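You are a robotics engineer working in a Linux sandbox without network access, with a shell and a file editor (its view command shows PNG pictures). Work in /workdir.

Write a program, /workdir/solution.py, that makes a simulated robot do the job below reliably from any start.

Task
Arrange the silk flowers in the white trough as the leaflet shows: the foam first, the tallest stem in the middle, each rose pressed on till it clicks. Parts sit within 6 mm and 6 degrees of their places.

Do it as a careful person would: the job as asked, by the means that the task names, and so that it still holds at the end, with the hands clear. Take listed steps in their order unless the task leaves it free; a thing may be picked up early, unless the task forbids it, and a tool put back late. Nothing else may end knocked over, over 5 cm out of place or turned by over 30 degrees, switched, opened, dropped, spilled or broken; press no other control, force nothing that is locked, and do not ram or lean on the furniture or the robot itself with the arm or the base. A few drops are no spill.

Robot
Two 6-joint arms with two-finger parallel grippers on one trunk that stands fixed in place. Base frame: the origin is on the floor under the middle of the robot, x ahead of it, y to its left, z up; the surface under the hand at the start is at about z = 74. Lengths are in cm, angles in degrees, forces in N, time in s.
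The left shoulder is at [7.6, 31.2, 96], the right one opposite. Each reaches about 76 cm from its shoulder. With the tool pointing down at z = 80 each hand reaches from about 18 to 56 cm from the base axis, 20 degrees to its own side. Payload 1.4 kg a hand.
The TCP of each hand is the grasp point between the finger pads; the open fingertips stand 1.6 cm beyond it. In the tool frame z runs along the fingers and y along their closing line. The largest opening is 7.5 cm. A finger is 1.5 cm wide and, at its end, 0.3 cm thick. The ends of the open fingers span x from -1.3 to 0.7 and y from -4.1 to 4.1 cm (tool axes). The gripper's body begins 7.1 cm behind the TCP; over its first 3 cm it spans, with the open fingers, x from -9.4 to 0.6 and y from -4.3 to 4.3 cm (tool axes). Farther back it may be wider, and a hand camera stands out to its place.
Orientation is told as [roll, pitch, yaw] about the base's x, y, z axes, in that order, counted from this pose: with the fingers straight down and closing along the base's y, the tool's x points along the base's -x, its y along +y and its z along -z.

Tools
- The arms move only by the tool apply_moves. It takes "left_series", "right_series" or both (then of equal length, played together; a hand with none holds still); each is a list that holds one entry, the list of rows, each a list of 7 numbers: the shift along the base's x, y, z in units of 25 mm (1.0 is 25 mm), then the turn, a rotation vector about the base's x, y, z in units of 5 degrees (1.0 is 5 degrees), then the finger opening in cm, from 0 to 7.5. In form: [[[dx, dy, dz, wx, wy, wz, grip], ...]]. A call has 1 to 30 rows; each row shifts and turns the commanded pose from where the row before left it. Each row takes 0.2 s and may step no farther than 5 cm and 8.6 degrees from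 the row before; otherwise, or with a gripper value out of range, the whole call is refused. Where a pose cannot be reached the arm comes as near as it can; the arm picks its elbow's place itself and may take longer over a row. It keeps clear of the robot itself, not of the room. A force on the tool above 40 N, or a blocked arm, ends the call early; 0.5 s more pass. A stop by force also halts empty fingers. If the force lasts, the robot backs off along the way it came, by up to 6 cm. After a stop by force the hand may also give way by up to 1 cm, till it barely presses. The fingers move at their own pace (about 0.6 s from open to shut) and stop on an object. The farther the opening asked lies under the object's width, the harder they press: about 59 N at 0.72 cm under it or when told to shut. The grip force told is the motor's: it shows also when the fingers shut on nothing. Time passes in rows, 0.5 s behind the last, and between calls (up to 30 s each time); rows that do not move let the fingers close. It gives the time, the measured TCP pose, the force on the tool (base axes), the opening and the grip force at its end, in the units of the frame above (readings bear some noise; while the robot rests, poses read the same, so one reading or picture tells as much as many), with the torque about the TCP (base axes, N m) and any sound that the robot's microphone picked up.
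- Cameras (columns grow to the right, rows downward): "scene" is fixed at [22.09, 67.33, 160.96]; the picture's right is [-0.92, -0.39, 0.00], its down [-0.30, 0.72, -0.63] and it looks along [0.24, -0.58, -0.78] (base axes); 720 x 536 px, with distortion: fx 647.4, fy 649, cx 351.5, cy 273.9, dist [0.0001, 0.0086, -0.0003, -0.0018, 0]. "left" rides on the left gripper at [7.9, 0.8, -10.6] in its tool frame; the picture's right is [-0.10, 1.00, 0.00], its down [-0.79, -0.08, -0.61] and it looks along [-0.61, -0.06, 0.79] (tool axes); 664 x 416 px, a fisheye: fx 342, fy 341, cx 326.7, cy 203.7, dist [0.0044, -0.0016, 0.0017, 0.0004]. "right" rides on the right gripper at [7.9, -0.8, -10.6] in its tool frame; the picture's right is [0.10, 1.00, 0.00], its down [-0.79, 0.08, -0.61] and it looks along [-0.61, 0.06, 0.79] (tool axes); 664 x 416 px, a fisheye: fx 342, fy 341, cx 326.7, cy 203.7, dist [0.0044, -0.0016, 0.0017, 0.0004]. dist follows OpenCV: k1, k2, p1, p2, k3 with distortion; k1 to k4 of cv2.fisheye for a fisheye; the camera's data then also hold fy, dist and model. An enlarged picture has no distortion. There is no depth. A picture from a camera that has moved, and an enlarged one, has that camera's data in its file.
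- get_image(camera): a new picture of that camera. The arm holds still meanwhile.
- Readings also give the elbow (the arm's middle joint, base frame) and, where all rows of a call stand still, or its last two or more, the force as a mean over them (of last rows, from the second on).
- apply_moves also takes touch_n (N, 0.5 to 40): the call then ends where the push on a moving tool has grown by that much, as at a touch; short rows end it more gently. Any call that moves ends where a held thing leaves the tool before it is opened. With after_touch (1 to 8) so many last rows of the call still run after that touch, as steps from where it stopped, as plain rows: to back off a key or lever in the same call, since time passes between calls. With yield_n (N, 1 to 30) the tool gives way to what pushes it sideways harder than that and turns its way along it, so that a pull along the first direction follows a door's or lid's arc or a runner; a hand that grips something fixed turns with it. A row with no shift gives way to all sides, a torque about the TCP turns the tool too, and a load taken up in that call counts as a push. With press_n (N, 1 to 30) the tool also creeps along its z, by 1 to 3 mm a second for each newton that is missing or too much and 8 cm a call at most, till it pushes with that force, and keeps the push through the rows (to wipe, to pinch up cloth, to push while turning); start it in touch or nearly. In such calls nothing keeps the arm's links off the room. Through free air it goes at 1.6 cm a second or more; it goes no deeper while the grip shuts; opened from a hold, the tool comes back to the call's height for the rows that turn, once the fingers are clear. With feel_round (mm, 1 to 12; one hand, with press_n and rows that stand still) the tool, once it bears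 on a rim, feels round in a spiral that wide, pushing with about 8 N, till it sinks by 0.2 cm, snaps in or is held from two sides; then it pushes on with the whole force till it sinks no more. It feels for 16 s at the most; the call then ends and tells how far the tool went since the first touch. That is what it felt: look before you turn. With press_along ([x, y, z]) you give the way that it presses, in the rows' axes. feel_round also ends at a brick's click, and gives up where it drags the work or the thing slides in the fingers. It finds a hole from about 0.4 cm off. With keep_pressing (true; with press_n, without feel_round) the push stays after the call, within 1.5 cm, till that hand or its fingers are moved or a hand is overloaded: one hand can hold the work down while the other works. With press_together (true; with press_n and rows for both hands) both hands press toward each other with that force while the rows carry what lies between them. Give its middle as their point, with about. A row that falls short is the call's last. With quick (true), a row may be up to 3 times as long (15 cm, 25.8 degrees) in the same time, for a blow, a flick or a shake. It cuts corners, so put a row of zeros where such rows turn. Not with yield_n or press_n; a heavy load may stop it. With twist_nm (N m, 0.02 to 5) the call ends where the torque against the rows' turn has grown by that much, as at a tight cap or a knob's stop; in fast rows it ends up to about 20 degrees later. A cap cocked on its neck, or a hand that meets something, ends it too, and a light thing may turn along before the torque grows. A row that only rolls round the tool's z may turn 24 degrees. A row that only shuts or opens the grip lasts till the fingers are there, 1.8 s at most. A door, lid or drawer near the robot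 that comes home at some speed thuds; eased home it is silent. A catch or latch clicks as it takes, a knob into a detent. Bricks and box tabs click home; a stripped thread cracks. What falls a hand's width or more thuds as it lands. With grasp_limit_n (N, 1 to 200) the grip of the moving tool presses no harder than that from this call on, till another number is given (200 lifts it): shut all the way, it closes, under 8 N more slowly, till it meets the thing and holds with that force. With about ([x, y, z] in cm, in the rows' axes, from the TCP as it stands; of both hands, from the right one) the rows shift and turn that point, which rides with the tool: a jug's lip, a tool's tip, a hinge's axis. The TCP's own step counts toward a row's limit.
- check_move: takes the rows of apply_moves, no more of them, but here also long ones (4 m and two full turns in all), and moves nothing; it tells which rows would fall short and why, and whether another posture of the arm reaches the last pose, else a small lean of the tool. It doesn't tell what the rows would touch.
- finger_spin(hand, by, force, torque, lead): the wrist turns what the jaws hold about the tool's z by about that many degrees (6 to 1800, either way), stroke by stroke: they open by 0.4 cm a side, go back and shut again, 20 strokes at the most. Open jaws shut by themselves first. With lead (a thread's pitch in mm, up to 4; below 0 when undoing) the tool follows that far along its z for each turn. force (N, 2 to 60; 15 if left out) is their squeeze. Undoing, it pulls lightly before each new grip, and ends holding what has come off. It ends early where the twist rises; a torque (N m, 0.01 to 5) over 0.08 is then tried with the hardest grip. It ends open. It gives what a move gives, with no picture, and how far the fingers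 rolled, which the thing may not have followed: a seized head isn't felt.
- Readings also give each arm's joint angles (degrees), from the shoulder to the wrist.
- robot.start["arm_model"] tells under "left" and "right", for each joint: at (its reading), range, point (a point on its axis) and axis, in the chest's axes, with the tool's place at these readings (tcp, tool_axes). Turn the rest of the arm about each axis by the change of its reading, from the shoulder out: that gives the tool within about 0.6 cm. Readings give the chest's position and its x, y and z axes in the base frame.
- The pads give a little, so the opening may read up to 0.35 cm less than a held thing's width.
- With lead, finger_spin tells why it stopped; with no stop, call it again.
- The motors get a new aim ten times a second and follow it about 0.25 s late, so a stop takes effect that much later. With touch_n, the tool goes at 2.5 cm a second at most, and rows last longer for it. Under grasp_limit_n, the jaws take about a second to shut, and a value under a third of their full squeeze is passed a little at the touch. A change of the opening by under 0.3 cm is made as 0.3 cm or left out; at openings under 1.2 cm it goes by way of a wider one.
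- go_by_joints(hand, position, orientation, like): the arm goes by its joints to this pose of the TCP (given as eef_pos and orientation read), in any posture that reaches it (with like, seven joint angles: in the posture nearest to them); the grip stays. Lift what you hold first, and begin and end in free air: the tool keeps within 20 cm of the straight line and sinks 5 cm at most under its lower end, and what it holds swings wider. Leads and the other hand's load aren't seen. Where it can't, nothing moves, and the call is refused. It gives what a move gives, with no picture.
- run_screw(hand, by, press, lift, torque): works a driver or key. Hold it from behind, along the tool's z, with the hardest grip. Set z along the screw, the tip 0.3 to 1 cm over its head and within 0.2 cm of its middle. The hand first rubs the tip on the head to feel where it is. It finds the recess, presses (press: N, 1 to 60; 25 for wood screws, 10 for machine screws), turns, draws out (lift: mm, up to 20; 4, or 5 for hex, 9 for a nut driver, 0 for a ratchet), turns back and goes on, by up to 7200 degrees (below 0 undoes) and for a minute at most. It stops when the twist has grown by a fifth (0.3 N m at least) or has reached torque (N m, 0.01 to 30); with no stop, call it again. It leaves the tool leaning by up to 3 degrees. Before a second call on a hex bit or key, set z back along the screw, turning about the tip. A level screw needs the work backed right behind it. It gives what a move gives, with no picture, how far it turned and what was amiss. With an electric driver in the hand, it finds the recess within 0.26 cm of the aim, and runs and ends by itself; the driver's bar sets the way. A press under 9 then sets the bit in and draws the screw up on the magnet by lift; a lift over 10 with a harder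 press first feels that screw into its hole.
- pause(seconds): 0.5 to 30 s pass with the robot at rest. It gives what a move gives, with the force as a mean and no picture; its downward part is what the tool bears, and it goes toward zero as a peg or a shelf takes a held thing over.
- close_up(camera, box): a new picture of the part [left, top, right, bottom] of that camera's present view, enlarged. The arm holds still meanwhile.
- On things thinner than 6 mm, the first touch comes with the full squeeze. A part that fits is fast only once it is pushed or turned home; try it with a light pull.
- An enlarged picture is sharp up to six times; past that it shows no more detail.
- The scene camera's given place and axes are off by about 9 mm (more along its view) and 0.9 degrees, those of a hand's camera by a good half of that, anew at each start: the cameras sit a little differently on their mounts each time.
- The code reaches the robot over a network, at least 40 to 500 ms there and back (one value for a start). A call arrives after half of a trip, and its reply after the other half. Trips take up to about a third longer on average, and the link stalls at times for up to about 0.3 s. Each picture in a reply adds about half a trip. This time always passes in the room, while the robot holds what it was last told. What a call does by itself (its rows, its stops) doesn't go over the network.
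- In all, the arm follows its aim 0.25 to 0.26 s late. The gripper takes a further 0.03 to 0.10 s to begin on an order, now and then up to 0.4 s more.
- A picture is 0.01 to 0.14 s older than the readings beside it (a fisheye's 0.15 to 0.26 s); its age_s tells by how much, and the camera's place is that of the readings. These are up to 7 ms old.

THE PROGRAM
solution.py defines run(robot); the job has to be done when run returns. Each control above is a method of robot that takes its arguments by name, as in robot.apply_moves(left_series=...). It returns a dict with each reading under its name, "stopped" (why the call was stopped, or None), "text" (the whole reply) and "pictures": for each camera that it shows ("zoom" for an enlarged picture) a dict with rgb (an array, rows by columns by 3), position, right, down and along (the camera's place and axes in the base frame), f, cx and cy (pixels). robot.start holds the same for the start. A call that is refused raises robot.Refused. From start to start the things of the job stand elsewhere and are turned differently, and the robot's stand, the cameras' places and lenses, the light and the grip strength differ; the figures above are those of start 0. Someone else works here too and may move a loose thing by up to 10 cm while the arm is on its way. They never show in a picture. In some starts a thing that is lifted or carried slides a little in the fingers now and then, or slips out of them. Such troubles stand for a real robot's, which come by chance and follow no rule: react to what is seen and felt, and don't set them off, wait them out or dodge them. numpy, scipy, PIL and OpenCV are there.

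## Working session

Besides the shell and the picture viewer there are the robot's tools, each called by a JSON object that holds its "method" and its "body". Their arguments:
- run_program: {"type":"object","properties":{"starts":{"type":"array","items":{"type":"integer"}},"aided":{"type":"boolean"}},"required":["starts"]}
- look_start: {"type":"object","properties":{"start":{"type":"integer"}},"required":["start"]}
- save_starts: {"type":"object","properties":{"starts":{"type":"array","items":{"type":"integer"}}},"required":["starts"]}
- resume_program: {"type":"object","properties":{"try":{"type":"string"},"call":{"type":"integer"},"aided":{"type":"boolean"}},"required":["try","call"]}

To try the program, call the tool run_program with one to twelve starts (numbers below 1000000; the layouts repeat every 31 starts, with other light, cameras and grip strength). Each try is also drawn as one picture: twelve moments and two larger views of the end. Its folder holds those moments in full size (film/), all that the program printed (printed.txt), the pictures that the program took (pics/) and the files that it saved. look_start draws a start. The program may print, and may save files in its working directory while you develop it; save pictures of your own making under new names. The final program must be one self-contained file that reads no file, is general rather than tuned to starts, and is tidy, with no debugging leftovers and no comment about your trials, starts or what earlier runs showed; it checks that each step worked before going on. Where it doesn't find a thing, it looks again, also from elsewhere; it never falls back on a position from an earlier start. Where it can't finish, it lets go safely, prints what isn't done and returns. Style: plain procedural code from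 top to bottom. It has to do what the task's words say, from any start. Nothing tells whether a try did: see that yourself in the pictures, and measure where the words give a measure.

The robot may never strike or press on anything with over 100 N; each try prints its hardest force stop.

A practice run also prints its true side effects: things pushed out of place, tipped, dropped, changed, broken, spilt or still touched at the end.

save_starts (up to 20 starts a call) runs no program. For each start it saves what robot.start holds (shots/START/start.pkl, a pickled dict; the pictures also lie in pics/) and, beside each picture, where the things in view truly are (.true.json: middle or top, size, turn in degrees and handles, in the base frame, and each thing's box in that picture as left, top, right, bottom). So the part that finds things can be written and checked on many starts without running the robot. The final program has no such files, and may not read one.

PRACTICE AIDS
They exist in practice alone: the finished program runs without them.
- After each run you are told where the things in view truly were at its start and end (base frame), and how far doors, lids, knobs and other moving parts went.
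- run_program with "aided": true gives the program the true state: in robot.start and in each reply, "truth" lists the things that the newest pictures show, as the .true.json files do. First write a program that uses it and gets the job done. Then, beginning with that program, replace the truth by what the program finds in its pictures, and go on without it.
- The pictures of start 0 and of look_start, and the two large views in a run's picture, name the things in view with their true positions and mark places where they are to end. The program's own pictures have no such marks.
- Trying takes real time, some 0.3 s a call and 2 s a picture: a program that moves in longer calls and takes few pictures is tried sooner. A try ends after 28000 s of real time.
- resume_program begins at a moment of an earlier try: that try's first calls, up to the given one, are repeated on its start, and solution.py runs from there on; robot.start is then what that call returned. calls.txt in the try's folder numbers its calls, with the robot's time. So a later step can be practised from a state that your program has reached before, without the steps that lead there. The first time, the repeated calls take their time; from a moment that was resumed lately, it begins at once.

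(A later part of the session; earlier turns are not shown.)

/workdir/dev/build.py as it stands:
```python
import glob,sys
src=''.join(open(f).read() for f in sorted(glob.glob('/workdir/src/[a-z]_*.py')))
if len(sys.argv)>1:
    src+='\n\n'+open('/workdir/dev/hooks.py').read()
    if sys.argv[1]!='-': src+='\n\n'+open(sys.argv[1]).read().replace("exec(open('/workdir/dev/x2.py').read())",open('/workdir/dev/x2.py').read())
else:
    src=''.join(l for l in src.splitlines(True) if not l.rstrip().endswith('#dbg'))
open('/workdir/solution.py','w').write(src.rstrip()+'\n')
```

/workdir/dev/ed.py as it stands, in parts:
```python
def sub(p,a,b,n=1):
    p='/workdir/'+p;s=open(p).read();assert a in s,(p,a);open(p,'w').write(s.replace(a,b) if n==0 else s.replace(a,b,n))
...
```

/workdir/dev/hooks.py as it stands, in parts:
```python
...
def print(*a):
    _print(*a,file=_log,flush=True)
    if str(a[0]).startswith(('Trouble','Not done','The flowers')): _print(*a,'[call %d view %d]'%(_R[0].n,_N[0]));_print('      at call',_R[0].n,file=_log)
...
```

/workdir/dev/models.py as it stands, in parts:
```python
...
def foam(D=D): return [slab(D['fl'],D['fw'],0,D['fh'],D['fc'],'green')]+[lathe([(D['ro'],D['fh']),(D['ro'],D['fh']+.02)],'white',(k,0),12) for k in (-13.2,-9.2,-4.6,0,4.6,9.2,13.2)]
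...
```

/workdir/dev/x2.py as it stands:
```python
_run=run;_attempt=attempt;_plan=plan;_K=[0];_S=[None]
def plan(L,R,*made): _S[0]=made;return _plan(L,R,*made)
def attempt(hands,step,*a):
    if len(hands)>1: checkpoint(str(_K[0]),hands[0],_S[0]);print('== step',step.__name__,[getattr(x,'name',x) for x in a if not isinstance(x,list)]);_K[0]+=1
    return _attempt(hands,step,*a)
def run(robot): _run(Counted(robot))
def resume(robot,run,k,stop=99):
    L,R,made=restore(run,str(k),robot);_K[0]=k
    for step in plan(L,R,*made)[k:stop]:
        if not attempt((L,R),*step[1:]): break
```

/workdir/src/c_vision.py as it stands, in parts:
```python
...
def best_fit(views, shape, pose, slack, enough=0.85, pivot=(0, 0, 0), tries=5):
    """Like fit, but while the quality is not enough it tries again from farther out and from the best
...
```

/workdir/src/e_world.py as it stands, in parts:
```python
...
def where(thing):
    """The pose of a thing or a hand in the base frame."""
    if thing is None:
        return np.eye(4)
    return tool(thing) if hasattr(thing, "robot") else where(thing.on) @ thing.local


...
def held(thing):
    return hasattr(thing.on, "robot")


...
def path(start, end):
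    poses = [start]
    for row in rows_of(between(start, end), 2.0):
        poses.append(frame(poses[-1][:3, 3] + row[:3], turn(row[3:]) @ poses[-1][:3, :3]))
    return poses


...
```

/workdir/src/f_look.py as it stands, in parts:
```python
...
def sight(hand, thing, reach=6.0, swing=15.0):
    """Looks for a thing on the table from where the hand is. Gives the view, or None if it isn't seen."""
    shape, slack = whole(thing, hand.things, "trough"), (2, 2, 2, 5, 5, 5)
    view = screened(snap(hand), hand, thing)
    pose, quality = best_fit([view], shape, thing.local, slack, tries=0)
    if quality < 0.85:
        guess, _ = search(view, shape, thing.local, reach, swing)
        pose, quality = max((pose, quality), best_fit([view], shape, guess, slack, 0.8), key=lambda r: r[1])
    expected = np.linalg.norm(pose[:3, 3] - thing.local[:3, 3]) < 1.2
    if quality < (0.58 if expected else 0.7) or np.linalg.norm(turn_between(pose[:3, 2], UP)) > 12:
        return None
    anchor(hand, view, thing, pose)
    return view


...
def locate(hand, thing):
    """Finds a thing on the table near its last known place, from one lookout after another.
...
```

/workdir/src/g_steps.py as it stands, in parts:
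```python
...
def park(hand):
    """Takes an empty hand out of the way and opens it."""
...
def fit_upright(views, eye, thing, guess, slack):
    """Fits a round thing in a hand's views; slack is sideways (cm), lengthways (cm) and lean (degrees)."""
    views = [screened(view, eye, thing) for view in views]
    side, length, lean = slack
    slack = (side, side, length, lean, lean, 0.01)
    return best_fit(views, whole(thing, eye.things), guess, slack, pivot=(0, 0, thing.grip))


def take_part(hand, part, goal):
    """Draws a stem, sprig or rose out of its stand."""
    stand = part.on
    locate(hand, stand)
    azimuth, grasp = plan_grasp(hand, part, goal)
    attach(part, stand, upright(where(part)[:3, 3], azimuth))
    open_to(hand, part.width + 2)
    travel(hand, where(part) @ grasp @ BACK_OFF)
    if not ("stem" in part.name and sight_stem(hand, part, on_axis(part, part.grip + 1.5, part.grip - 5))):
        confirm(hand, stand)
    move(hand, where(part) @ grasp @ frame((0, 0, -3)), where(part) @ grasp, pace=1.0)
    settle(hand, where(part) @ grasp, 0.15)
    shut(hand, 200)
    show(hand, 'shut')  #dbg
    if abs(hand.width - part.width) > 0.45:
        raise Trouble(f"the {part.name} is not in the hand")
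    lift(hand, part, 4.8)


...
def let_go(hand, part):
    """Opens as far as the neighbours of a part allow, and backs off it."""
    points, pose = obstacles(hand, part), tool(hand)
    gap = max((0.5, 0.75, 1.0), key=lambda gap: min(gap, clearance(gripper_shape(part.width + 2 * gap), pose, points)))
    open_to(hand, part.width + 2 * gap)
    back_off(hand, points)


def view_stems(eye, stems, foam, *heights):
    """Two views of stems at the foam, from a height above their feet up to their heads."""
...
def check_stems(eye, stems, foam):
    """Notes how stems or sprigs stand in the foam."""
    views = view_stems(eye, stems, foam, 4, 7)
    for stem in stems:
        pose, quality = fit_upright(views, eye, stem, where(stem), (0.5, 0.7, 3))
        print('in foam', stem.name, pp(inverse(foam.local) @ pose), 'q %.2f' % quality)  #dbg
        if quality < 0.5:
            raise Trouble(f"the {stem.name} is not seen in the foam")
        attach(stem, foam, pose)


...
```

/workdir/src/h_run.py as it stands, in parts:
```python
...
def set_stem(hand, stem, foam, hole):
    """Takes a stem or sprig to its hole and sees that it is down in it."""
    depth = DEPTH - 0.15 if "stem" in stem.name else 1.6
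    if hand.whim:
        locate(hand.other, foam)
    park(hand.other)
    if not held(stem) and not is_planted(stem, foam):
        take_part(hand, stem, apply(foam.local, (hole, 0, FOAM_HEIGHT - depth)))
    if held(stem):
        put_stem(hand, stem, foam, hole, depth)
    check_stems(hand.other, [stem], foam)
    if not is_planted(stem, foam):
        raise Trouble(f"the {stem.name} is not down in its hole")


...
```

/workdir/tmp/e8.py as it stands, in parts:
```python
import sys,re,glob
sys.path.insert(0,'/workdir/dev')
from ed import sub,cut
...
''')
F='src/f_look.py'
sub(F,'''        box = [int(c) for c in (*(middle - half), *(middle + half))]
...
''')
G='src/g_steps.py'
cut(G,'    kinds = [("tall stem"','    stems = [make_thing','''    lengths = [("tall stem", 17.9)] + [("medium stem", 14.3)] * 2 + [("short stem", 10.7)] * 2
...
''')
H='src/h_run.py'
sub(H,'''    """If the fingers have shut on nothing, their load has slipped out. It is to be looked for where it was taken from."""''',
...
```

View /workdir/tmp/a.png

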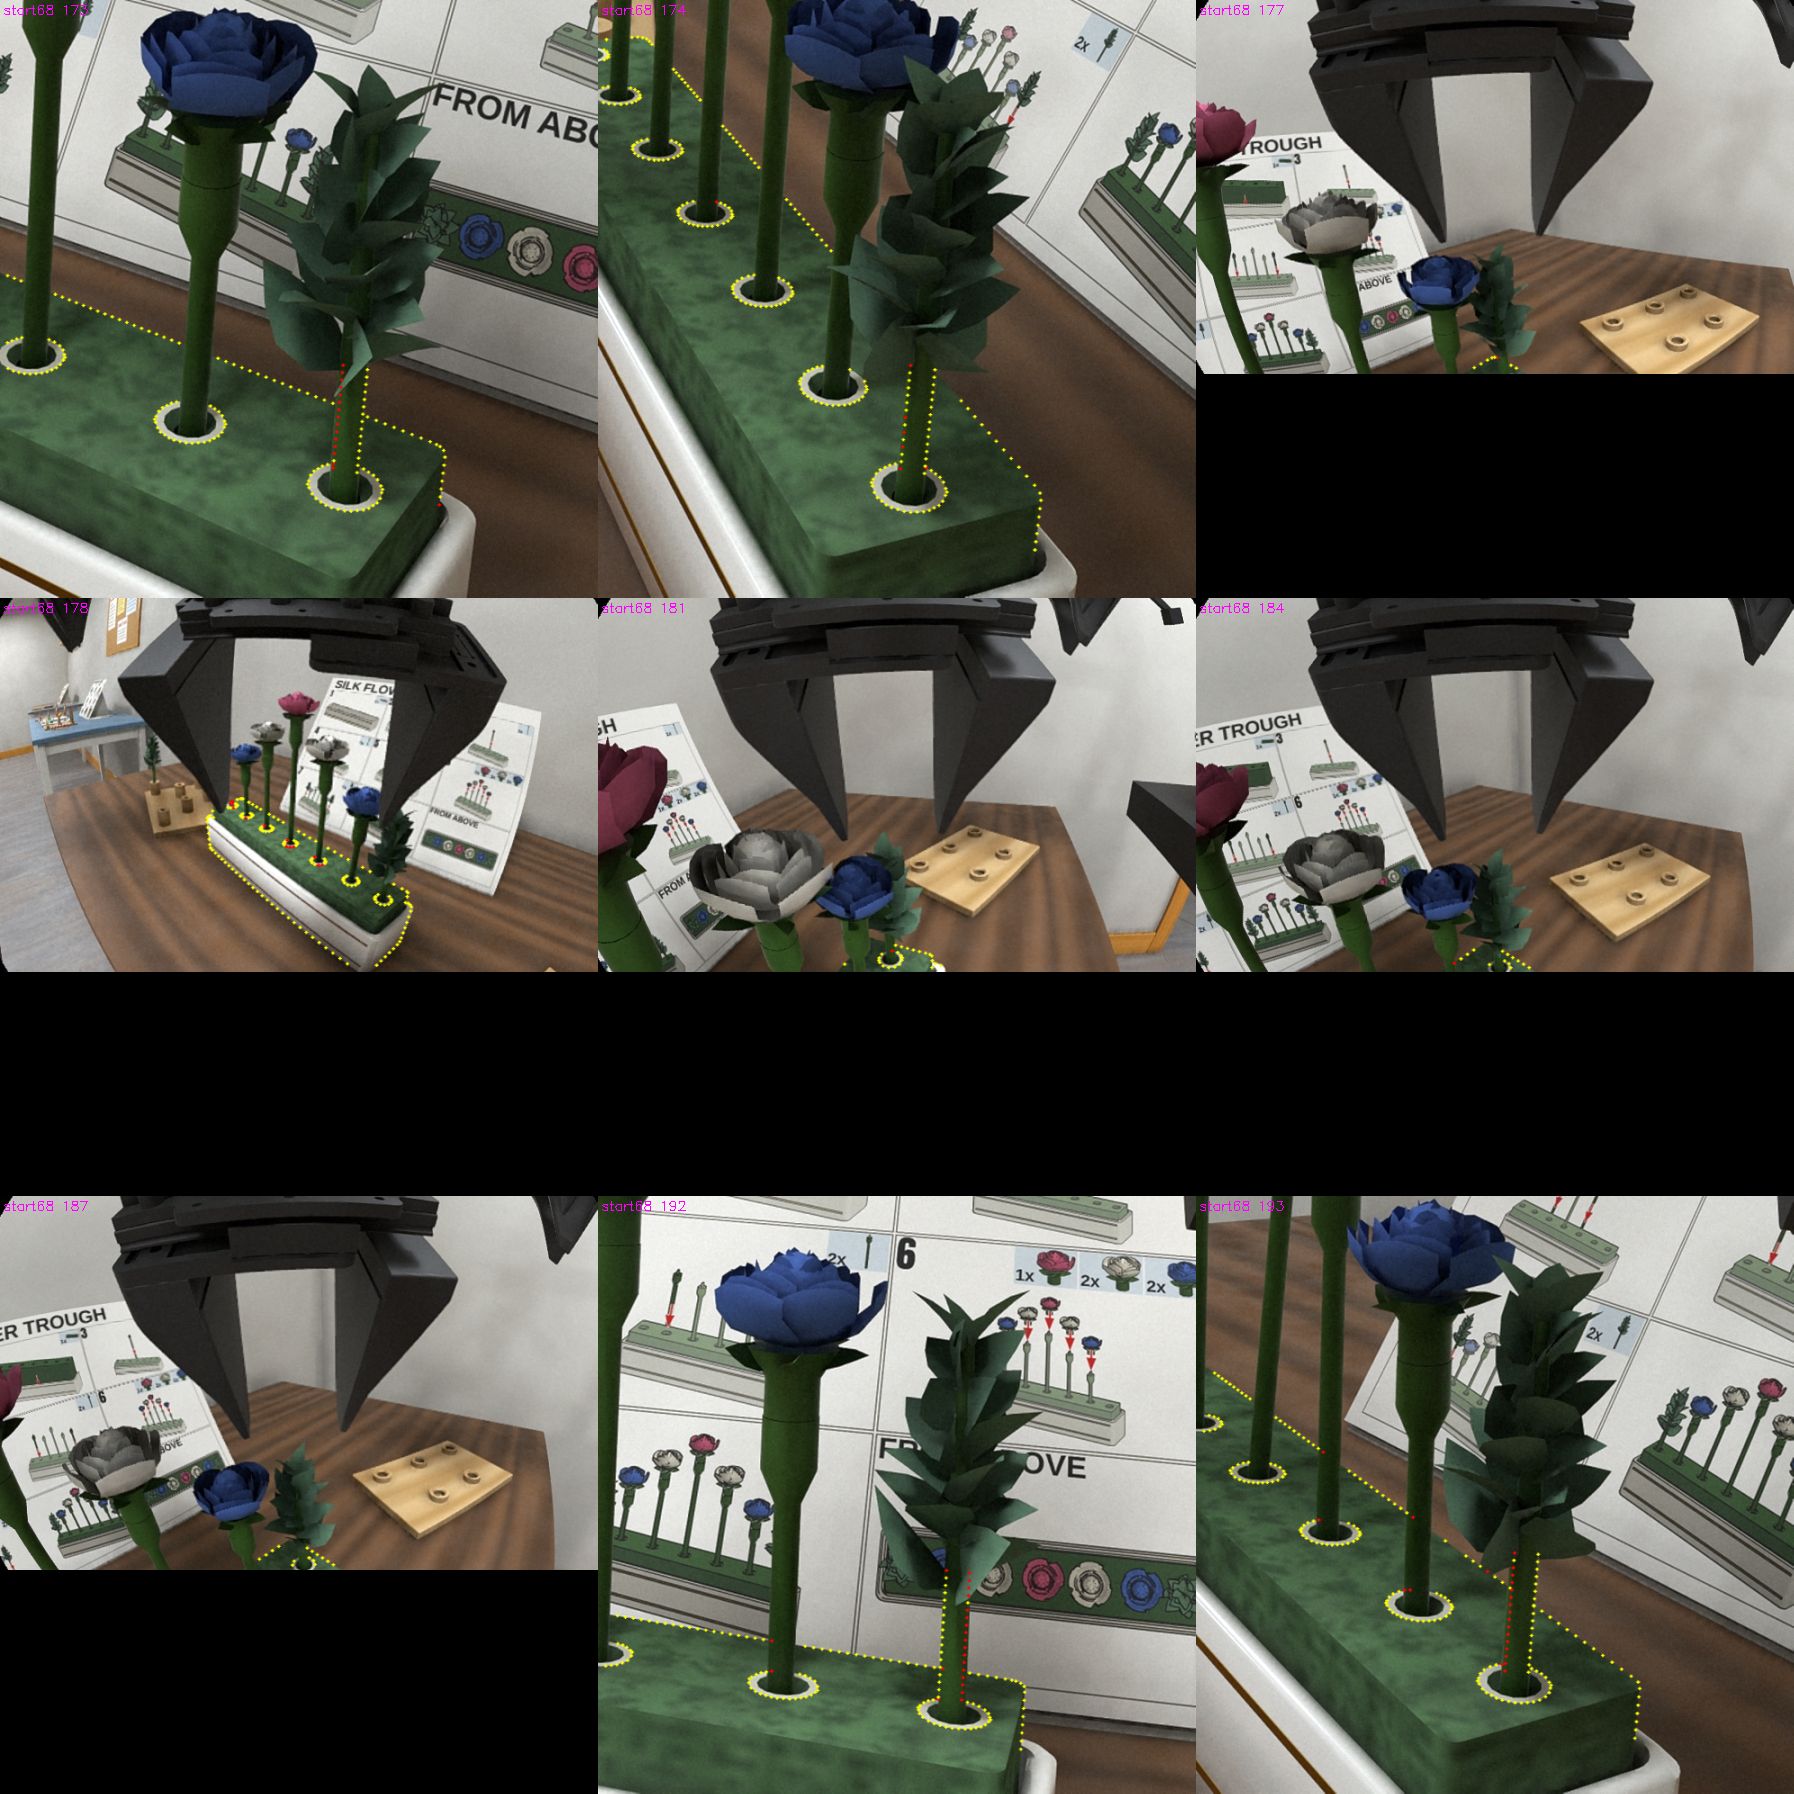

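```bash
cd /workdir && grep -n -A14 "shut 1291.7" runs/055_start68/log.txt | cut -c1-250; ls runs/055_start68 | grep -v "^[vf][0-9]" | head -40; ls runs/055_start68/film; cat dev/sv.py | head -60
```

```text
772:shut 1291.7 [50.11 -7.97 89.98] [-4.3, -43.5, -35.8] F [0.03, -0.01, 5.28] w 0.0 39.1 off [ 0.65  0.53 -0.46] ask [-0.6  0.2  3. ]  
773-Trouble: the leaf sprig is not in the hand.
774-      at call 1082
775-back off [-0.73  0.63  0.24] [-0.3, -0.3, -0.2, 0.2, 0.4, 0.6, 1.0]
776-    backed [ 0.55 -0.4  -0.09 -0.93 -1.05 -0.04]
777-    backed [ 0.26 -0.78 -0.07 -1.22 -0.48 -0.5 ]
778-    backed [-1.18 -1.23 -0.52 -1.98  2.05 -2.61]
779-Trouble: the left hand does not get to where it should.
780-      at call 1088
781-   look right [36. 38. 37.] cost 0.0 0
782-   fit [178] 45 foam q 0.93 [49.71  7.63 74.58] moved [-2.63 -0.87 -0.09] [ 0.2 -0.9 -5.6] 0.2s
783-   anchor right foam [-1.98  2.94 -4.83] 40.1
784-   look right [33. 46. 42.] cost 2.0 0
785-   fit [179] 45 foam q 0.94 [49.43  7.61 74.48] moved [ 0.26  0.86 -0.19] [-0.2 -0.6 -1. ] 0.1s
786-   anchor right foam [-0.05 -0.04 -0.23] 0.0
calls.txt
cp_0.pkl
cp_1.pkl
cp_10.pkl
cp_11.pkl
cp_12.pkl
cp_13.pkl
cp_14.pkl
cp_15.pkl
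cp_2.pkl
cp_3.pkl
cp_4.pkl
cp_5.pkl
cp_6.pkl
cp_7.pkl
cp_8.pkl
cp_9.pkl
film
film.png
log.txt
pics
printed.txt
solution.py
00_0s.png
01_47s.png
02_92s.png
03_171s.png
04_271s.png
05_416s.png
06_599s.png
07_736s.png
08_909s.png
09_1181s.png
10_1455s.png
11_1750s.png
import sys,pickle,glob,time,os
for _f in sorted(glob.glob('/workdir/src/[a-z]_*.py')): exec(compile(open(_f).read(),_f,'exec'))
np.set_printoptions(precision=2,suppress=True,linewidth=200)
def load(f): return pickle.load(open(f,'rb'))
def rundir(r): return f'/workdir/runs/{r}' if os.path.isdir(f'/workdir/runs/{r}') else sorted(glob.glob(f'/workdir/runs/{r}*'))[-1]
def getv(r,n):
    v=SimpleNamespace(**load(f'{rundir(r)}/v{n:03d}.pkl'));v.rgb=cv2.imdecode(v.rgb,1).astype(np.float32)/v.white;return v
def getf(r,name):
    f=SimpleNamespace(**load(f'{rundir(r)}/f{name}.pkl'));f.views=[getv(r,n) for n in f.ns]
    for v,p,h in zip(f.views,f.poses,f.hands): v.pose=p;v.cover=h
    for q in f.shape+sum(f.hands,[]): q.sought=getattr(q,'sought',bool(q.colour))
    return f
def overlay(v,shapes,sc=1,im=None):
    if im is None: im=cv2.resize(np.clip(v.rgb[:,:,::-1]*1.15,0,255).astype(np.uint8),None,fx=sc,fy=sc,interpolation=cv2.INTER_CUBIC)
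    for sh in shapes:
        e=find_edges(v,sh,4)
        for u,s,c in zip(project(v,e.points),e.shift,e.clear):
            cv2.circle(im,tuple(int(round(x*16)) for x in (u+.5)*sc-.5),20,(0,255,255) if c>.5 and abs(s)<2 else (0,0,255),-1,cv2.LINE_AA,4)
    return im
def montage(ims,n,out='/workdir/tmp/a.png',sc=1,labels=None):
    ims=[cv2.resize(i,None,fx=sc,fy=sc,interpolation=cv2.INTER_AREA) if sc!=1 else i for i in ims]
    H=max(i.shape[0] for i in ims);W=max(i.shape[1] for i in ims)
    M=np.zeros(((len(ims)+n-1)//n*H,n*W,3),np.uint8)
    for k,i in enumerate(ims):
        M[k//n*H:k//n*H+i.shape[0],k%n*W:k%n*W+i.shape[1]]=i
        if labels: cv2.putText(M,str(labels[k]),(k%n*W+3,k//n*H+14),0,.45,(255,0,255),1)
    cv2.imwrite(out,M)
def shown(r,n):
    v=getv(r,n);sh={}
    for f in sorted(glob.glob(f'{rundir(r)}/f[0-9]*.pkl')):
        if not 0<=int(os.path.basename(f)[1:4])-n<8: continue
        f=load(f)
        if n in f['ns']:
            i=f['ns'].index(n);key=(len(f['shape']),f['shape'][0].colour)
            if key not in sh or f['q']>sh[key][0]['q']: sh[key]=(f,i)
    im=np.clip(v.rgb[:,:,::-1]*1.15,0,255).astype(np.uint8)
    for f,i in sh.values():
        v.pose=f['poses'][i];v.cover=f['hands'][i];im=overlay(v,[placed(f['pose'],f['shape'])],im=im)
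    return im[::-1,::-1].copy()
if __name__=='__main__':
    ns=[int(a) for a in sys.argv[4:]]
    montage([shown(sys.argv[1],n) for n in ns],int(sys.argv[2]),sc=float(sys.argv[3]),labels=ns)
```

```bash
cd /workdir && cat > tmp/e9.py <<'E'
import sys
sys.path.insert(0,'/workdir/dev')
from ed import sub,cut
G='src/g_steps.py';H='src/h_run.py';F='src/f_look.py'
sub(G,'''    """Notes how stems or sprigs stand in the foam."""
    views = view_stems(eye, stems, foam, 4, 7)
    for stem in stems:
        pose, quality = fit_upright(views, eye, stem, where(stem), (0.5, 0.7, 3))''','''    """Notes how stems or sprigs stand in the foam. A sprig's plain shaft tells its place and lean only."""
    views = view_stems(eye, stems, foam, 4, 7)
    for stem in stems:
        pose, quality = fit_upright(views, eye, stem, where(stem), (0.5, 0.7 if "stem" in stem.name else 0.01, 3))''')
sub(G,'''    if abs(hand.width - part.width) > 0.45:
        raise''','''    if abs(hand.width - part.width) > 0.45:
        let_go(hand, part)
        raise''')
sub(H,'''        locate(hand.other, foam)
    park(hand.other)
    if not held(stem)''','''        locate(hand.other, foam)
    if stem.on is foam:
        check_stems(hand.other, [stem], foam)
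    park(hand.other)
    if not held(stem)''')
sub(F,'''        pose, quality = max((pose, quality), best_fit([view], shape, guess, slack, 0.8), key=lambda r: r[1])
''','''        elsewhere = best_fit([view], shape, guess, slack, 0.8)
        if elsewhere[1] > quality + 0.06:
            pose, quality = elsewhere
''')
E
python3 tmp/e9.py && grep -h "in foam leaf" runs/05[0-5]*/log.txt runs/04[5-9]*/log.txt | awk '{print}' | python3 -c "
import sys,re,numpy as np
R=[]
for l in sys.stdin:
    v=[float(x) for x in re.findall(r'-?\d+\.?\d*',l)]
    R.append(v)
R=np.array(R);print(len(R));print('z',np.percentile(R[:,2],[0,5,50,95,100]));print('x',np.percentile(abs(abs(R[:,0])-13.2),[50,95,100]),'y',np.percentile(abs(R[:,1]),[50,95,100]));print('q',np.percentile(R[:,-1],[0,5,25,50]))
print('lean',np.percentile(np.hypot(R[:,3],R[:,4]),[50,95,100]))
"
grep -h "in foam.* stem" runs/05[0-5]*/log.txt runs/04[5-9]*/log.txt | python3 -c "
import sys,re,numpy as np
R=np.array([[float(x) for x in re.findall(r'-?\d+\.?\d*',l)] for l in sys.stdin]);print(len(R));print('z',np.percentile(R[:,2],[0,1,5,50,95,99,100]));H=np.array([0,4.6,9.2]);dx=abs(abs(R[:,0])[:,None]-H).min(1);print('xy',np.percentile(np.hypot(dx,R[:,1]),[50,95,99,100]));print('q',np.percentile(R[:,-1],[0,1,5,25,50]))"
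grep -h "^Trouble" runs/04[5-9]*/log.txt runs/055*/log.txt | sort | uniq -c | sort -rn
```

```text
81
z [2.35 2.53 3.07 3.25 3.62]
x [0.1  0.16 0.21] y [0.07 0.15 0.16]
q [0.63 0.72 0.86 0.9 ]
lean [0.4472136  1.02956301 1.3453624 ]
2027
z [2.84   2.89   2.91   2.94   3.13   3.5174 3.95  ]
xy [0.06324555 0.1118034  0.14675742 1.14109596]
q [0.65   0.6926 0.86   0.95   0.98  ]
      4 Trouble: the rose stand is not to be seen.
      4 Trouble: the left hand finds no free way.
      4 Trouble: the foam is not where it was.
      3 Trouble: the leaf sprig is not in the hand.
      2 Trouble: the blue rose does not click.
      1 Trouble: the white rose is not seen over its stem.
      1 Trouble: the white rose does not click.
      1 Trouble: the short stem does not go into its hole.
      1 Trouble: the right hand does not get to where it should.
      1 Trouble: the left hand does not get to where it should.
      1 Trouble: the leaf sprig is not down in its hole.
```

```bash
cd /workdir && grep -Hn "in foam.* stem" runs/05[0-5]*/log.txt runs/04[5-9]*/log.txt | python3 -c "
import sys,re,numpy as np
H=np.array([0,4.6,9.2])
for l in sys.stdin:
    v=[float(x) for x in re.findall(r'-?\d+\.?\d*',l.split('in foam')[1])]
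    if v[2]>3.42 or np.hypot(abs(abs(v[0])-H).min(),v[1])>.25: print(l.strip())"; grep -H "^Trouble" runs/04[5-9]*/log.txt runs/055*/log.txt | cut -c1-120
```

```text
runs/050_start63/log.txt:740:in foam tall stem [0.05 0.   3.43] lean [1.2 0.5] yaw 58.9 q 0.99
runs/051_start64/log.txt:533:in foam medium stem [-3.85  0.86  2.95] lean [ 3.  -2.3] yaw 46.9 q 0.87
runs/052_start62/log.txt:332:in foam short stem [9.2  0.08 3.43] lean [0.1 0.4] yaw 95.2 q 1.00
runs/052_start62/log.txt:504:in foam medium stem [-4.65  0.07  3.49] lean [0.7 0.4] yaw 31.5 q 0.97
runs/052_start62/log.txt:512:in foam medium stem [-4.61  0.07  3.68] lean [ 0.3 -0.5] yaw 31.5 q 0.97
runs/052_start62/log.txt:520:in foam medium stem [-4.63  0.02  3.95] lean [-0.1  0. ] yaw 31.5 q 0.99
runs/052_start64/log.txt:531:in foam medium stem [-4.55 -0.01  3.44] lean [-0.1  0.1] yaw 19.3 q 0.96
runs/052_start64/log.txt:583:in foam tall stem [-0.01  0.07  3.53] lean [0.4 1.3] yaw 42.8 q 0.96
runs/052_start64/log.txt:591:in foam tall stem [0.05 0.03 3.61] lean [-0.2 -0.3] yaw 42.8 q 1.00
runs/054_start63/log.txt:384:in foam short stem [-9.24  0.07  3.43] lean [ 1.  -0.5] yaw 75.5 q 0.95
runs/054_start63/log.txt:392:in foam short stem [-9.24  0.09  3.59] lean [ 0.4 -0.1] yaw 75.5 q 0.95
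runs/054_start63/log.txt:559:in foam medium stem [-4.66  0.07  3.54] lean [1.8 0.1] yaw 7.4 q 1.00
runs/054_start63/log.txt:569:in foam medium stem [-4.65  0.07  3.55] lean [0.2 0.1] yaw 7.4 q 0.99
runs/055_start72/log.txt:632:in foam tall stem [-0.01  0.07  3.53] lean [ 0.1 -0. ] yaw 59.2 q 0.90
runs/055_start75/log.txt:354:in foam short stem [-9.22  0.05  3.8 ] lean [ 0.8 -0.9] yaw 76.0 q 0.91
runs/055_start75/log.txt:362:in foam short stem [-9.25  0.07  3.86] lean [0.4 0.2] yaw 76.0 q 0.89
runs/055_start75/log.txt:477:in foam medium stem [-4.64  0.02  3.47] lean [-0.8  1.2] yaw 63.4 q 0.96
runs/055_start75/log.txt:485:in foam medium stem [-4.61  0.07  3.48] lean [-0.   0.2] yaw 63.4 q 0.98
runs/045_start19/log.txt:480:in foam medium stem [-4.56 -0.03  3.72] lean [0.6 0.7] yaw 64.3 q 0.99
runs/045_start19/log.txt:488:in foam medium stem [-4.55 -0.04  3.52] lean [-0.6  0.6] yaw 64.3 q 0.92
runs/045_start19/log.txt:496:in foam medium stem [-4.51 -0.04  3.57] lean [ 0.4 -0.6] yaw 64.3 q 0.94
runs/045_start19/log.txt:504:in foam medium stem [-4.51 -0.03  3.55] lean [-0.2 -0.3] yaw 64.3 q 0.91
runs/045_start2/log.txt:373:in foam short stem [-9.18  0.1   3.57] lean [ 1.4 -1.5] yaw 8.9 q 0.99
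runs/045_start2/log.txt:381:in foam short stem [-9.17  0.09  3.7 ] lean [ 0.4 -0.3] yaw 8.9 q 1.00
runs/045_start4/log.txt:364:in foam short stem [-9.13 -0.03  3.46] lean [ 0.9 -0.3] yaw 6.2 q 0.91
runs/045_start4/log.txt:372:in foam short stem [-9.14 -0.05  3.45] lean [-0.3 -0.2] yaw 6.2 q 0.92
runs/045_start5/log.txt:464:in foam medium stem [-4.62  0.05  3.47] lean [ 0.  -0.5] yaw 47.5 q 0.97
runs/045_start5/log.txt:472:in foam medium stem [-4.64 -0.01  3.43] lean [ 0.1 -0.1] yaw 47.5 q 0.90
runs/046_start1000/log.txt:539:in foam tall stem [0.03 0.01 3.76] lean [ 1.6 -1.8] yaw 60.1 q 0.99
runs/046_start1000/log.txt:547:in foam tall stem [-0.02 -0.03  3.63] lean [-0.1  0. ] yaw 60.1 q 1.00
runs/046_start39/log.txt:297:in foam short stem [9.19 0.01 3.48] lean [-1.   0.2] yaw 93.7 q 0.98
runs/046_start39/log.txt:305:in foam short stem [9.19 0.08 3.51] lean [0.5 0.1] yaw 93.7 q 0.99
runs/049_start43/log.txt:612:in foam tall stem [0.02 0.01 3.47] lean [0.5 0.7] yaw 60.4 q 0.75
runs/049_start47/log.txt:343:in foam short stem [9.15 0.07 3.54] lean [1.7 0.3] yaw 107.5 q 0.96
runs/049_start47/log.txt:351:in foam short stem [ 9.24 -0.02  3.44] lean [0.4 0.2] yaw 107.5 q 0.96
runs/049_start49/log.txt:482:in foam medium stem [-4.55 -0.03  3.54] lean [ 0.8 -0.1] yaw 65.6 q 1.00
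runs/049_start49/log.txt:494:in foam medium stem [-4.54 -0.03  3.54] lean [ 0.  -0.2] yaw 65.6 q 1.00
runs/046_start38/log.txt:Trouble: the blue rose does not click.
runs/046_start38/log.txt:Trouble: the blue rose does not click.
runs/046_start38/log.txt:Trouble: the white rose does not click.
runs/046_start41/log.txt:Trouble: the rose stand is not to be seen.
runs/046_start41/log.txt:Trouble: the rose stand is not to be seen.
runs/046_start41/log.txt:Trouble: the rose stand is not to be seen.
runs/046_start41/log.txt:Trouble: the rose stand is not to be seen.
runs/048_start38/log.txt:Trouble: the right hand does not get to where it should.
runs/048_start38/log.txt:Trouble: the foam is not where it was.
runs/048_start43/log.txt:Trouble: the left hand finds no free way.
runs/048_start43/log.txt:Trouble: the left hand finds no free way.
runs/048_start43/log.txt:Trouble: the left hand finds no free way.
runs/048_start43/log.txt:Trouble: the left hand finds no free way.
runs/049_start43/log.txt:Trouble: the foam is not where it was.
runs/049_start43/log.txt:Trouble: the foam is not where it was.
runs/049_start43/log.txt:Trouble: the white rose is not seen over its stem.
runs/049_start51/log.txt:Trouble: the short stem does not go into its hole.
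runs/055_start68/log.txt:Trouble: the leaf sprig is not down in its hole.
runs/055_start68/log.txt:Trouble: the leaf sprig is not in the hand.
runs/055_start68/log.txt:Trouble: the left hand does not get to where it should.
runs/055_start68/log.txt:Trouble: the leaf sprig is not in the hand.
runs/055_start68/log.txt:Trouble: the leaf sprig is not in the hand.
runs/055_start72/log.txt:Trouble: the foam is not where it was.
```

```bash
cd /workdir && python3 - <<'E'
import glob,re,numpy as np
rows=[]
for f in sorted(glob.glob('runs/04[6-9]*/log.txt')+glob.glob('runs/05[0-5]*/log.txt')):
    L=open(f).read().split('\n')
    for i in range(len(L)-2):
        a=re.match(r'   fit \[(\d+)\] (\d+) (\w+) q ([\d.]+) \[(.*?)\]',L[i]);b=re.match(r'   fit \[(\d+)\] (\d+) (\w+) q ([\d.]+) \[(.*?)\]',L[i+1])
        if a and b and a.group(1,2,3)==b.group(1,2,3) and a.group(3) in('foam','wood','white'):
            pa,pb=(np.array(x.group(5).split(),float) for x in (a,b));qa,qb=float(a.group(4)),float(b.group(4))
            d=np.linalg.norm(pa-pb)
            if d>1.5 and qb>qa and qa>0.55: print(f[5:-8],a.group(1),a.group(3),qa,qb,round(d,1),'|',L[i+2].strip()[:60],'|',L[i+3].strip()[:40])
E
```

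```text
046_start38 119 foam 0.66 0.88 3.2 | anchor left foam [-0.05  0.63  4.13] 5.7 | fit [120] 34 foam q 0.96 [50.16  3.59 74
049_start43 92 foam 0.56 0.96 4.7 | anchor left foam [-0.64  3.99  0.51] 12.1 | look left [-25.  28.  34.] cost 2.0 0
051_start63 6 foam 0.57 0.99 4.3 | anchor left foam [-0.9   4.85 -2.35] none | look left [-39.  60.  42.] cost 0.3 0
055_start72 5 foam 0.56 0.99 4.5 | anchor left foam [-0.2   3.32 -0.2 ] none | look left [-40.  52.  42.] cost 1.5 0
055_start72 106 foam 0.85 0.86 5.7 | anchor left foam [-3.01  2.08  4.67] 24.6 | Trouble: the foam is not where it was.
```

```bash
cd /workdir && grep -n "== checkpoint 1[2-5]" runs/055_start68/log.txt && cat > dev/x11.py <<'E'
exec(open('/workdir/dev/x2.py').read())
# first grasp of each sprig is called a miss
_shut=shut;_M=[0]
def shut(hand,force):
    _shut(hand,force);_M[0]+=1
    if _M[0]%2: hand.width=0.0
def run(robot): resume(robot,'055_start68',13)
E
python3 dev/build.py dev/x11.py
```

```text
554:== checkpoint 12 call 809 t 963.2
724:== checkpoint 13 call 999 t 1183.2
852:== checkpoint 14 call 1202 t 1447.0
889:== checkpoint 15 call 1258 t 1515.6
```

{"method": "resume_program", "body": {"try": "055_start68", "call": 999}}

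```text
start 68: the program ran to its end; ended at 1563 s after 310 calls; force stops 0; side effects: none; picture: runs/056_start68/film.png
truly, at the start (base frame, cm): white trough middle [50.4, 4.6, 76.9], turned -92.0 degrees; foam block middle [36.8, -6.3, 77.3], turned -96.0 degrees; short stem middle [53.5, 41.4, 80.7], turned -109.0 degrees; medium stem middle [59.2, 43.4, 82.5], turned -109.0 degrees; tall stem middle [54.9, 29.0, 84.3], turned -109.0 degrees; medium stem middle [57.3, 36.1, 82.5], turned -109.0 degrees; short stem middle [51.1, 34.2, 80.7], turned -109.0 degrees; leaf sprig middle [50.1, 46.6, 81.8], turned -109.0 degrees; leaf sprig middle [45.4, 32.4, 81.8], turned -109.0 degrees; blue silk rose middle [39.6, -33.4, 77.4], turned -118.0 degrees; white silk rose middle [44.6, -40.0, 77.4], turned -118.0 degrees; pink silk rose middle [43.0, -27.2, 77.4], turned -118.0 degrees; white silk rose middle [51.2, -27.7, 77.4], turned -118.0 degrees; blue silk rose middle [47.9, -33.9, 77.4], turned -118.0 degrees; flower head stand middle [44.4, -32.0, 75.1], turned -118.0 degrees; stem stand middle [52.8, 37.6, 76.1], turned -109.0 degrees
truly, at the end (base frame, cm): white trough middle [50.4, 4.6, 76.9], turned -92.0 degrees; foam block middle [50.4, 4.6, 78.0], turned -92.0 degrees; short stem middle [50.7, 13.8, 83.1], turned 105.0 degrees; medium stem middle [50.6, 9.2, 84.9], turned -150.0 degrees; tall stem middle [50.4, 4.6, 86.7], turned -138.0 degrees; medium stem middle [50.2, 0.0, 84.9], turned -86.0 degrees; short stem middle [50.0, -4.5, 83.1], turned -50.0 degrees; leaf sprig middle [51.0, 17.9, 84.2], turned -79.0 degrees; leaf sprig middle [49.8, -8.4, 84.2], turned -164.0 degrees; blue silk rose middle [50.7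, 13.8, 89.6], turned -95.0 degrees; white silk rose middle [50.6, 9.2, 93.2], turned -57.0 degrees; pink silk rose middle [50.4, 4.6, 96.8], turned -92.0 degrees; white silk rose middle [50.2, 0.0, 93.2], turned -64.0 degrees; blue silk rose middle [50.0, -4.5, 89.6], turned -44.0 degrees; stem stand middle [52.7, 37.6, 76.1], turned -109.0 degrees; flower head stand middle [44.2, -31.9, 75.1], turned -118.0 degrees
Trouble: the leaf sprig is not in the hand. [call 1018 view 168]
Trouble: the leaf sprig is not in the hand. [call 1095 view 179]
```

```bash
cd /workdir && rm -rf tmp/src_v8 && cp -r src tmp/src_v8 && python3 dev/build.py && cp solution.py tmp/clean_v8.py && python3 -c "import solution" && grep -n "dbg\|show(\|pp(\|print(\|open(" solution.py; awk 'length>120' solution.py | wc -l; wc -l solution.py; cat > dev/judge.py <<'E'
# judge.py < pasted "at the end" lines : offsets of the parts in the trough's frame
import sys,re,numpy as np
for l in sys.stdin:
    if 'trough middle' not in l: continue
    T=[(n.strip(),np.array(p.split(','),float),float(a)) for n,p,a in re.findall(r'([a-z ]+) middle \[(.*?)\], turned (-?[\d.]+)',l)]
    _,o,a=T[0];c,s=np.cos(np.radians(a)),np.sin(np.radians(a))
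    want={'foam block':([0],78.0),'tall stem':([0],86.7),'medium stem':([4.6,-4.6],84.9),'short stem':([9.2,-9.2],83.1),'leaf sprig':([13.2,-13.2],84.15),'pink silk rose':([0],96.8),'white silk rose':([4.6,-4.6],93.2),'blue silk rose':([9.2,-9.2],89.6)}
    w=[]
    for n,p,_ in T:
        if n in want:
            d=p-o;x,y=c*d[0]+s*d[1],-s*d[0]+c*d[1];w.append((round(min(float(np.linalg.norm([x-h,y,p[2]-want[n][1]])) for h in want[n][0]),2),n))
    print(l[:4],len(w),sorted(w)[::-1][:3])
E
```

```text
1424:        print(f"The {load.name} has slipped out of the hand.")
1470:            print(f"Trouble: {trouble}.")
1565:        print("Not done: " + ", ".join(step[0] for step in steps) + ".")
1567:        print("The flowers are arranged.")
0
1567 solution.py
```

{"method": "run_program", "body": {"starts": [21,22,23,24,25]}}

```text
start 21: the program ran to its end; ended at 1661 s after 1182 calls; force stops 0; side effects: none; picture: runs/057_start21/film.png
truly, at the start (base frame, cm): white trough middle [49.6, 2.8, 76.9], turned -70.0 degrees; foam block middle [36.7, 4.1, 77.3], turned -90.0 degrees; short stem middle [50.8, 42.0, 80.7], turned -119.0 degrees; medium stem middle [56.8, 42.9, 82.5], turned -119.0 degrees; tall stem middle [49.9, 29.5, 84.3], turned -119.0 degrees; medium stem middle [53.6, 36.2, 82.5], turned -119.0 degrees; short stem middle [47.2, 35.4, 80.7], turned -119.0 degrees; leaf sprig middle [48.4, 47.7, 81.8], turned -119.0 degrees; leaf sprig middle [41.2, 34.6, 81.8], turned -119.0 degrees; blue silk rose middle [48.2, -35.9, 77.4], turned -65.0 degrees; white silk rose middle [56.4, -35.9, 77.4], turned -65.0 degrees; pink silk rose middle [45.2, -29.5, 77.4], turned -65.0 degrees; white silk rose middle [50.5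, -23.2, 77.4], turned -65.0 degrees; blue silk rose middle [53.5, -29.5, 77.4], turned -65.0 degrees; stem stand middle [49.4, 38.5, 76.1], turned -119.0 degrees; flower head stand middle [49.9, -31.2, 75.1], turned -65.0 degrees
truly, at the end (base frame, cm): white trough middle [49.6, 2.8, 76.9], turned -70.0 degrees; foam block middle [49.6, 2.6, 78.0], turned -70.0 degrees; short stem middle [46.3, 11.3, 83.1], turned 118.0 degrees; medium stem middle [48.1, 6.9, 84.9], turned -168.0 degrees; tall stem middle [49.6, 2.7, 86.7], turned -150.0 degrees; medium stem middle [51.1, -1.6, 84.9], turned -141.0 degrees; short stem middle [52.9, -5.9, 83.1], turned 166.0 degrees; leaf sprig middle [44.9, 14.8, 84.2], turned 149.0 degrees; leaf sprig middle [54.0, -9.7, 84.2], turned -131.0 degrees; blue silk rose middle [53.0, -5.7, 89.6], turned -70.0 degrees; white silk rose middle [48.1, 6.9, 93.2], turned -38.0 degrees; pink silk rose middle [49.6, 2.7, 96.8], turned -26.0 degrees; white silk rose middle [51.1, -1.6, 93.2], turned -45.0 degrees; blue silk rose middle [46.3, 11.3, 89.6], turned -74.0 degrees; flower head stand middle [49.7, -31.2, 75.1], turned -65.0 degrees; stem stand middle [49.4, 38.4, 76.1], turned -119.0 degrees
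The flowers are arranged.

start 22: the program ran to its end; ended at 501 s after 830 calls; force stops 0; side effects: none; picture: runs/057_start22/film.png
truly, at the start (base frame, cm): white trough middle [49.7, 4.1, 76.9], turned -90.0 degrees; foam block middle [36.3, 3.4, 77.3], turned -93.0 degrees; short stem middle [48.3, 41.2, 80.7], turned -69.0 degrees; medium stem middle [51.4, 46.4, 82.5], turned -69.0 degrees; tall stem middle [57.4, 32.5, 84.3], turned -69.0 degrees; medium stem middle [54.6, 39.5, 82.5], turned -69.0 degrees; short stem middle [51.1, 34.2, 80.7], turned -69.0 degrees; leaf sprig middle [42.4, 43.0, 81.8], turned -69.0 degrees; leaf sprig middle [47.8, 29.0, 81.8], turned -69.0 degrees; blue silk rose middle [49.5, -31.2, 77.4], turned -94.0 degrees; white silk rose middle [56.7, -35.2, 77.4], turned -94.0 degrees; pink silk rose middle [50.0, -24.2, 77.4], turned -94.0 degrees; white silk rose middle [57.7, -21.2, 77.4], turned -94.0 degrees; blue silk rose middle [57.2, -28.2, 77.4], turned -94.0 degrees; flower head stand middle [53.2, -27.9, 75.1], turned -94.0 degrees; stem stand middle [50.2, 37.8, 76.1], turned -69.0 degrees
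truly, at the end (base frame, cm): white trough middle [49.7, 4.1, 76.9], turned -90.0 degrees; foam block middle [49.7, 4.0, 78.0], turned -90.0 degrees; short stem middle [48.3, 41.2, 80.7], turned -69.0 degrees; medium stem middle [49.9, 8.8, 84.9], turned -113.0 degrees; tall stem middle [50.0, 4.3, 86.7], turned -101.0 degrees; medium stem middle [49.7, -0.6, 84.9], turned -72.0 degrees; short stem middle [49.8, -5.2, 83.1], turned -42.0 degrees; leaf sprig middle [42.4, 43.0, 81.8], turned -69.0 degrees; leaf sprig middle [47.8, 29.0, 81.8], turned -69.0 degrees; blue silk rose middle [49.5, -31.2, 77.4], turned -94.0 degrees; white silk rose middle [56.7, -35.2, 77.4], turned -94.0 degrees; pink silk rose middle [50.0, -24.2, 77.4], turned -94.0 degrees; white silk rose middle [57.7, -21.2, 77.4], turned -94.0 degrees; blue silk rose middle [57.2, -28.2, 77.4], turned -94.0 degrees; flower head stand middle [53.2, -27.9, 75.1], turned -94.0 degrees; stem stand middle [50.2, 37.8, 76.1], turned -69.0 degrees
Trouble: the right hand does not get to where it should.
Trouble: the right hand finds no free way.
Trouble: the right hand finds no free way.
Trouble: the right hand finds no free way.
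Trouble: the right hand finds no free way.
Trouble: the right hand finds no free way.
Trouble: the right hand finds no free way.
Trouble: the right hand finds no free way.
Trouble: the right hand finds no free way.
Trouble: the right hand finds no free way.
Trouble: the right hand finds no free way.
Trouble: the right hand finds no free way.
Trouble: the right hand finds no free way.
Trouble: the right hand finds no free way.
Trouble: the right hand finds no free way.
Trouble: the right hand finds no free way.
Trouble: the right hand finds no free way.
Trouble: the right hand finds no free way.
Trouble: the right hand finds no free way.
Not done: short stem, blue rose, blue rose, white rose, white rose, pink rose, check of the roses, leaf sprig, leaf sprig, check of the roses.

start 23: the program ran to its end; ended at 1384 s after 1082 calls; force stops 0; side effects: none; picture: runs/057_start23/film.png
truly, at the start (base frame, cm): white trough middle [48.0, 5.2, 76.9], turned -72.0 degrees; foam block middle [37.9, -6.3, 77.3], turned -73.0 degrees; short stem middle [49.1, 39.4, 80.7], turned -111.0 degrees; medium stem middle [54.9, 41.1, 82.5], turned -111.0 degrees; tall stem middle [49.9, 26.9, 84.3], turned -111.0 degrees; medium stem middle [52.6, 34.0, 82.5], turned -111.0 degrees; short stem middle [46.4, 32.4, 80.7], turned -111.0 degrees; leaf sprig middle [46.0, 44.7, 81.8], turned -111.0 degrees; leaf sprig middle [40.6, 30.7, 81.8], turned -111.0 degrees; blue silk rose middle [58.0, -35.0, 77.4], turned -70.0 degrees; white silk rose middle [66.3, -35.6, 77.4], turned -70.0 degrees; pink silk rose middle [55.6, -28.4, 77.4], turned -70.0 degrees; white silk rose middle [61.4, -22.5, 77.4], turned -70.0 degrees; blue silk rose middle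 [63.9, -29.1, 77.4], turned -70.0 degrees; stem stand middle [48.2, 35.7, 76.1], turned -111.0 degrees; flower head stand middle [60.1, -30.5, 75.1], turned -70.0 degrees
truly, at the end (base frame, cm): white trough middle [48.0, 5.2, 76.9], turned -72.0 degrees; foam block middle [48.0, 5.1, 78.0], turned -72.0 degrees; short stem middle [45.0, 13.8, 83.1], turned 179.0 degrees; medium stem middle [46.5, 9.4, 84.9], turned -171.0 degrees; tall stem middle [48.1, 5.0, 86.7], turned -134.0 degrees; medium stem middle [49.4, 0.7, 84.9], turned -79.0 degrees; short stem middle [50.9, -3.7, 83.1], turned -31.0 degrees; leaf sprig middle [43.9, 17.7, 84.2], turned 164.0 degrees; leaf sprig middle [52.1, -7.4, 84.1], turned -150.0 degrees; blue silk rose middle [45.0, 13.8, 89.6], turned -81.0 degrees; white silk rose middle [46.5, 9.4, 93.2], turned -42.0 degrees; pink silk rose middle [48.1, 5.0, 96.8], turned -67.0 degrees; white silk rose middle [49.4, 0.7, 93.2], turned -41.0 degrees; blue silk rose middle [50.9, -3.7, 89.6], turned -59.0 degrees; stem stand middle [48.1, 35.7, 76.1], turned -111.0 degrees; flower head stand middle [59.7, -30.5, 75.1], turned -70.0 degrees
The flowers are arranged.

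start 24: the program ran to its end; ended at 1262 s after 1007 calls; force stops 0; side effects: none; picture: runs/057_start24/film.png
truly, at the start (base frame, cm): white trough middle [49.7, 4.1, 76.9], turned -90.0 degrees; foam block middle [37.6, 9.6, 77.3], turned -89.0 degrees; short stem middle [56.5, 40.0, 80.7], turned -94.0 degrees; medium stem middle [61.6, 43.3, 82.5], turned -94.0 degrees; tall stem middle [60.9, 28.3, 84.3], turned -94.0 degrees; medium stem middle [61.5, 35.8, 82.5], turned -94.0 degrees; short stem middle [56.0, 32.5, 80.7], turned -94.0 degrees; leaf sprig middle [52.0, 44.2, 81.8], turned -94.0 degrees; leaf sprig middle [50.8, 29.3, 81.8], turned -94.0 degrees; blue silk rose middle [47.0, -33.2, 77.4], turned -113.0 degrees; white silk rose middle [52.6, -39.4, 77.4], turned -113.0 degrees; pink silk rose middle [49.8, -26.8, 77.4], turned -113.0 degrees; white silk rose middle [58.0, -26.5, 77.4], turned -113.0 degrees; blue silk rose middle [55.3, -32.9, 77.4], turned -113.0 degrees; flower head stand middle [51.6, -31.3, 75.1], turned -113.0 degrees; stem stand middle [56.8, 36.2, 76.1], turned -94.0 degrees
truly, at the end (base frame, cm): white trough middle [49.7, 4.1, 76.9], turned -90.0 degrees; foam block middle [49.6, 4.0, 78.0], turned -90.0 degrees; short stem middle [49.6, 13.2, 83.1], turned -150.0 degrees; medium stem middle [49.6, 8.7, 84.9], turned -135.0 degrees; tall stem middle [49.6, 4.0, 86.7], turned -125.0 degrees; medium stem middle [49.6, -0.5, 84.9], turned -88.0 degrees; short stem middle [49.7, -5.2, 83.1], turned -44.0 degrees; leaf sprig middle [49.6, 17.2, 84.1], turned -63.0 degrees; leaf sprig middle [49.6, -9.1, 84.1], turned -152.0 degrees; blue silk rose middle [49.6, 13.2, 89.6],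 turned -55.0 degrees; white silk rose middle [49.6, 8.7, 93.2], turned -54.0 degrees; pink silk rose middle [49.6, 4.0, 96.8], turned -71.0 degrees; white silk rose middle [49.6, -0.5, 93.2], turned -68.0 degrees; blue silk rose middle [49.7, -5.2, 89.6], turned -34.0 degrees; flower head stand middle [51.4, -31.3, 75.1], turned -113.0 degrees; stem stand middle [56.7, 36.2, 76.1], turned -94.0 degrees
The flowers are arranged.

start 25: the program ran to its end; ended at 1303 s after 1110 calls; force stops 0; side effects: none; picture: runs/057_start25/film.png
truly, at the start (base frame, cm): white trough middle [49.7, 4.1, 76.9], turned -90.0 degrees; foam block middle [36.6, -1.7, 77.3], turned -92.0 degrees; short stem middle [45.3, 39.3, 80.7], turned -85.0 degrees; medium stem middle [49.8, 43.4, 82.5], turned -85.0 degrees; tall stem middle [51.5, 28.5, 84.3], turned -85.0 degrees; medium stem middle [50.8, 36.0, 82.5], turned -85.0 degrees; short stem middle [45.9, 31.8, 80.7], turned -85.0 degrees; leaf sprig middle [40.2, 42.8, 81.8], turned -85.0 degrees; leaf sprig middle [41.4, 27.8, 81.8], turned -85.0 degrees; blue silk rose middle [54.0, -35.5, 77.4], turned -76.0 degrees; white silk rose middle [62.1, -37.1, 77.4], turned -76.0 degrees; pink silk rose middle [52.3, -28.7, 77.4], turned -76.0 degrees; white silk rose middle [58.7, -23.5, 77.4], turned -76.0 degrees; blue silk rose middle [60.4, -30.3, 77.4], turned -76.0 degrees; stem stand middle [46.1, 35.6, 76.1], turned -85.0 degrees; flower head stand middle [56.5, -31.3, 75.1], turned -76.0 degrees
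truly, at the end (base frame, cm): white trough middle [49.7, 4.1, 76.9], turned -90.0 degrees; foam block middle [49.8, 4.0, 78.0], turned -90.0 degrees; short stem middle [49.7, 13.3, 83.1], turned 153.0 degrees; medium stem middle [49.8, 8.6, 84.9], turned -174.0 degrees; tall stem middle [49.7, 4.0, 86.7], turned -117.0 degrees; medium stem middle [49.8, -0.6, 84.9], turned -94.0 degrees; short stem middle [49.8, -5.2, 83.1], turned -43.0 degrees; leaf sprig middle [49.7, 17.3, 84.2], turned -51.0 degrees; leaf sprig middle [49.8, -9.0, 84.2], turned -132.0 degrees; blue silk rose middle [49.8, -5.2, 89.6], turned -49.0 degrees; white silk rose middle [49.8, 8.6, 93.2], turned -62.0 degrees; pink silk rose middle [49.7, 3.9, 96.8], turned -32.0 degrees; white silk rose middle [49.8, -0.6, 93.2], turned -34.0 degrees; blue silk rose middle [49.7, 13.6, 89.6], turned -40.0 degrees; stem stand middle [46.0, 35.8, 76.1], turned -84.0 degrees; flower head stand middle [56.3, -31.3, 75.1], turned -76.0 degrees
The flowers are arranged.
```

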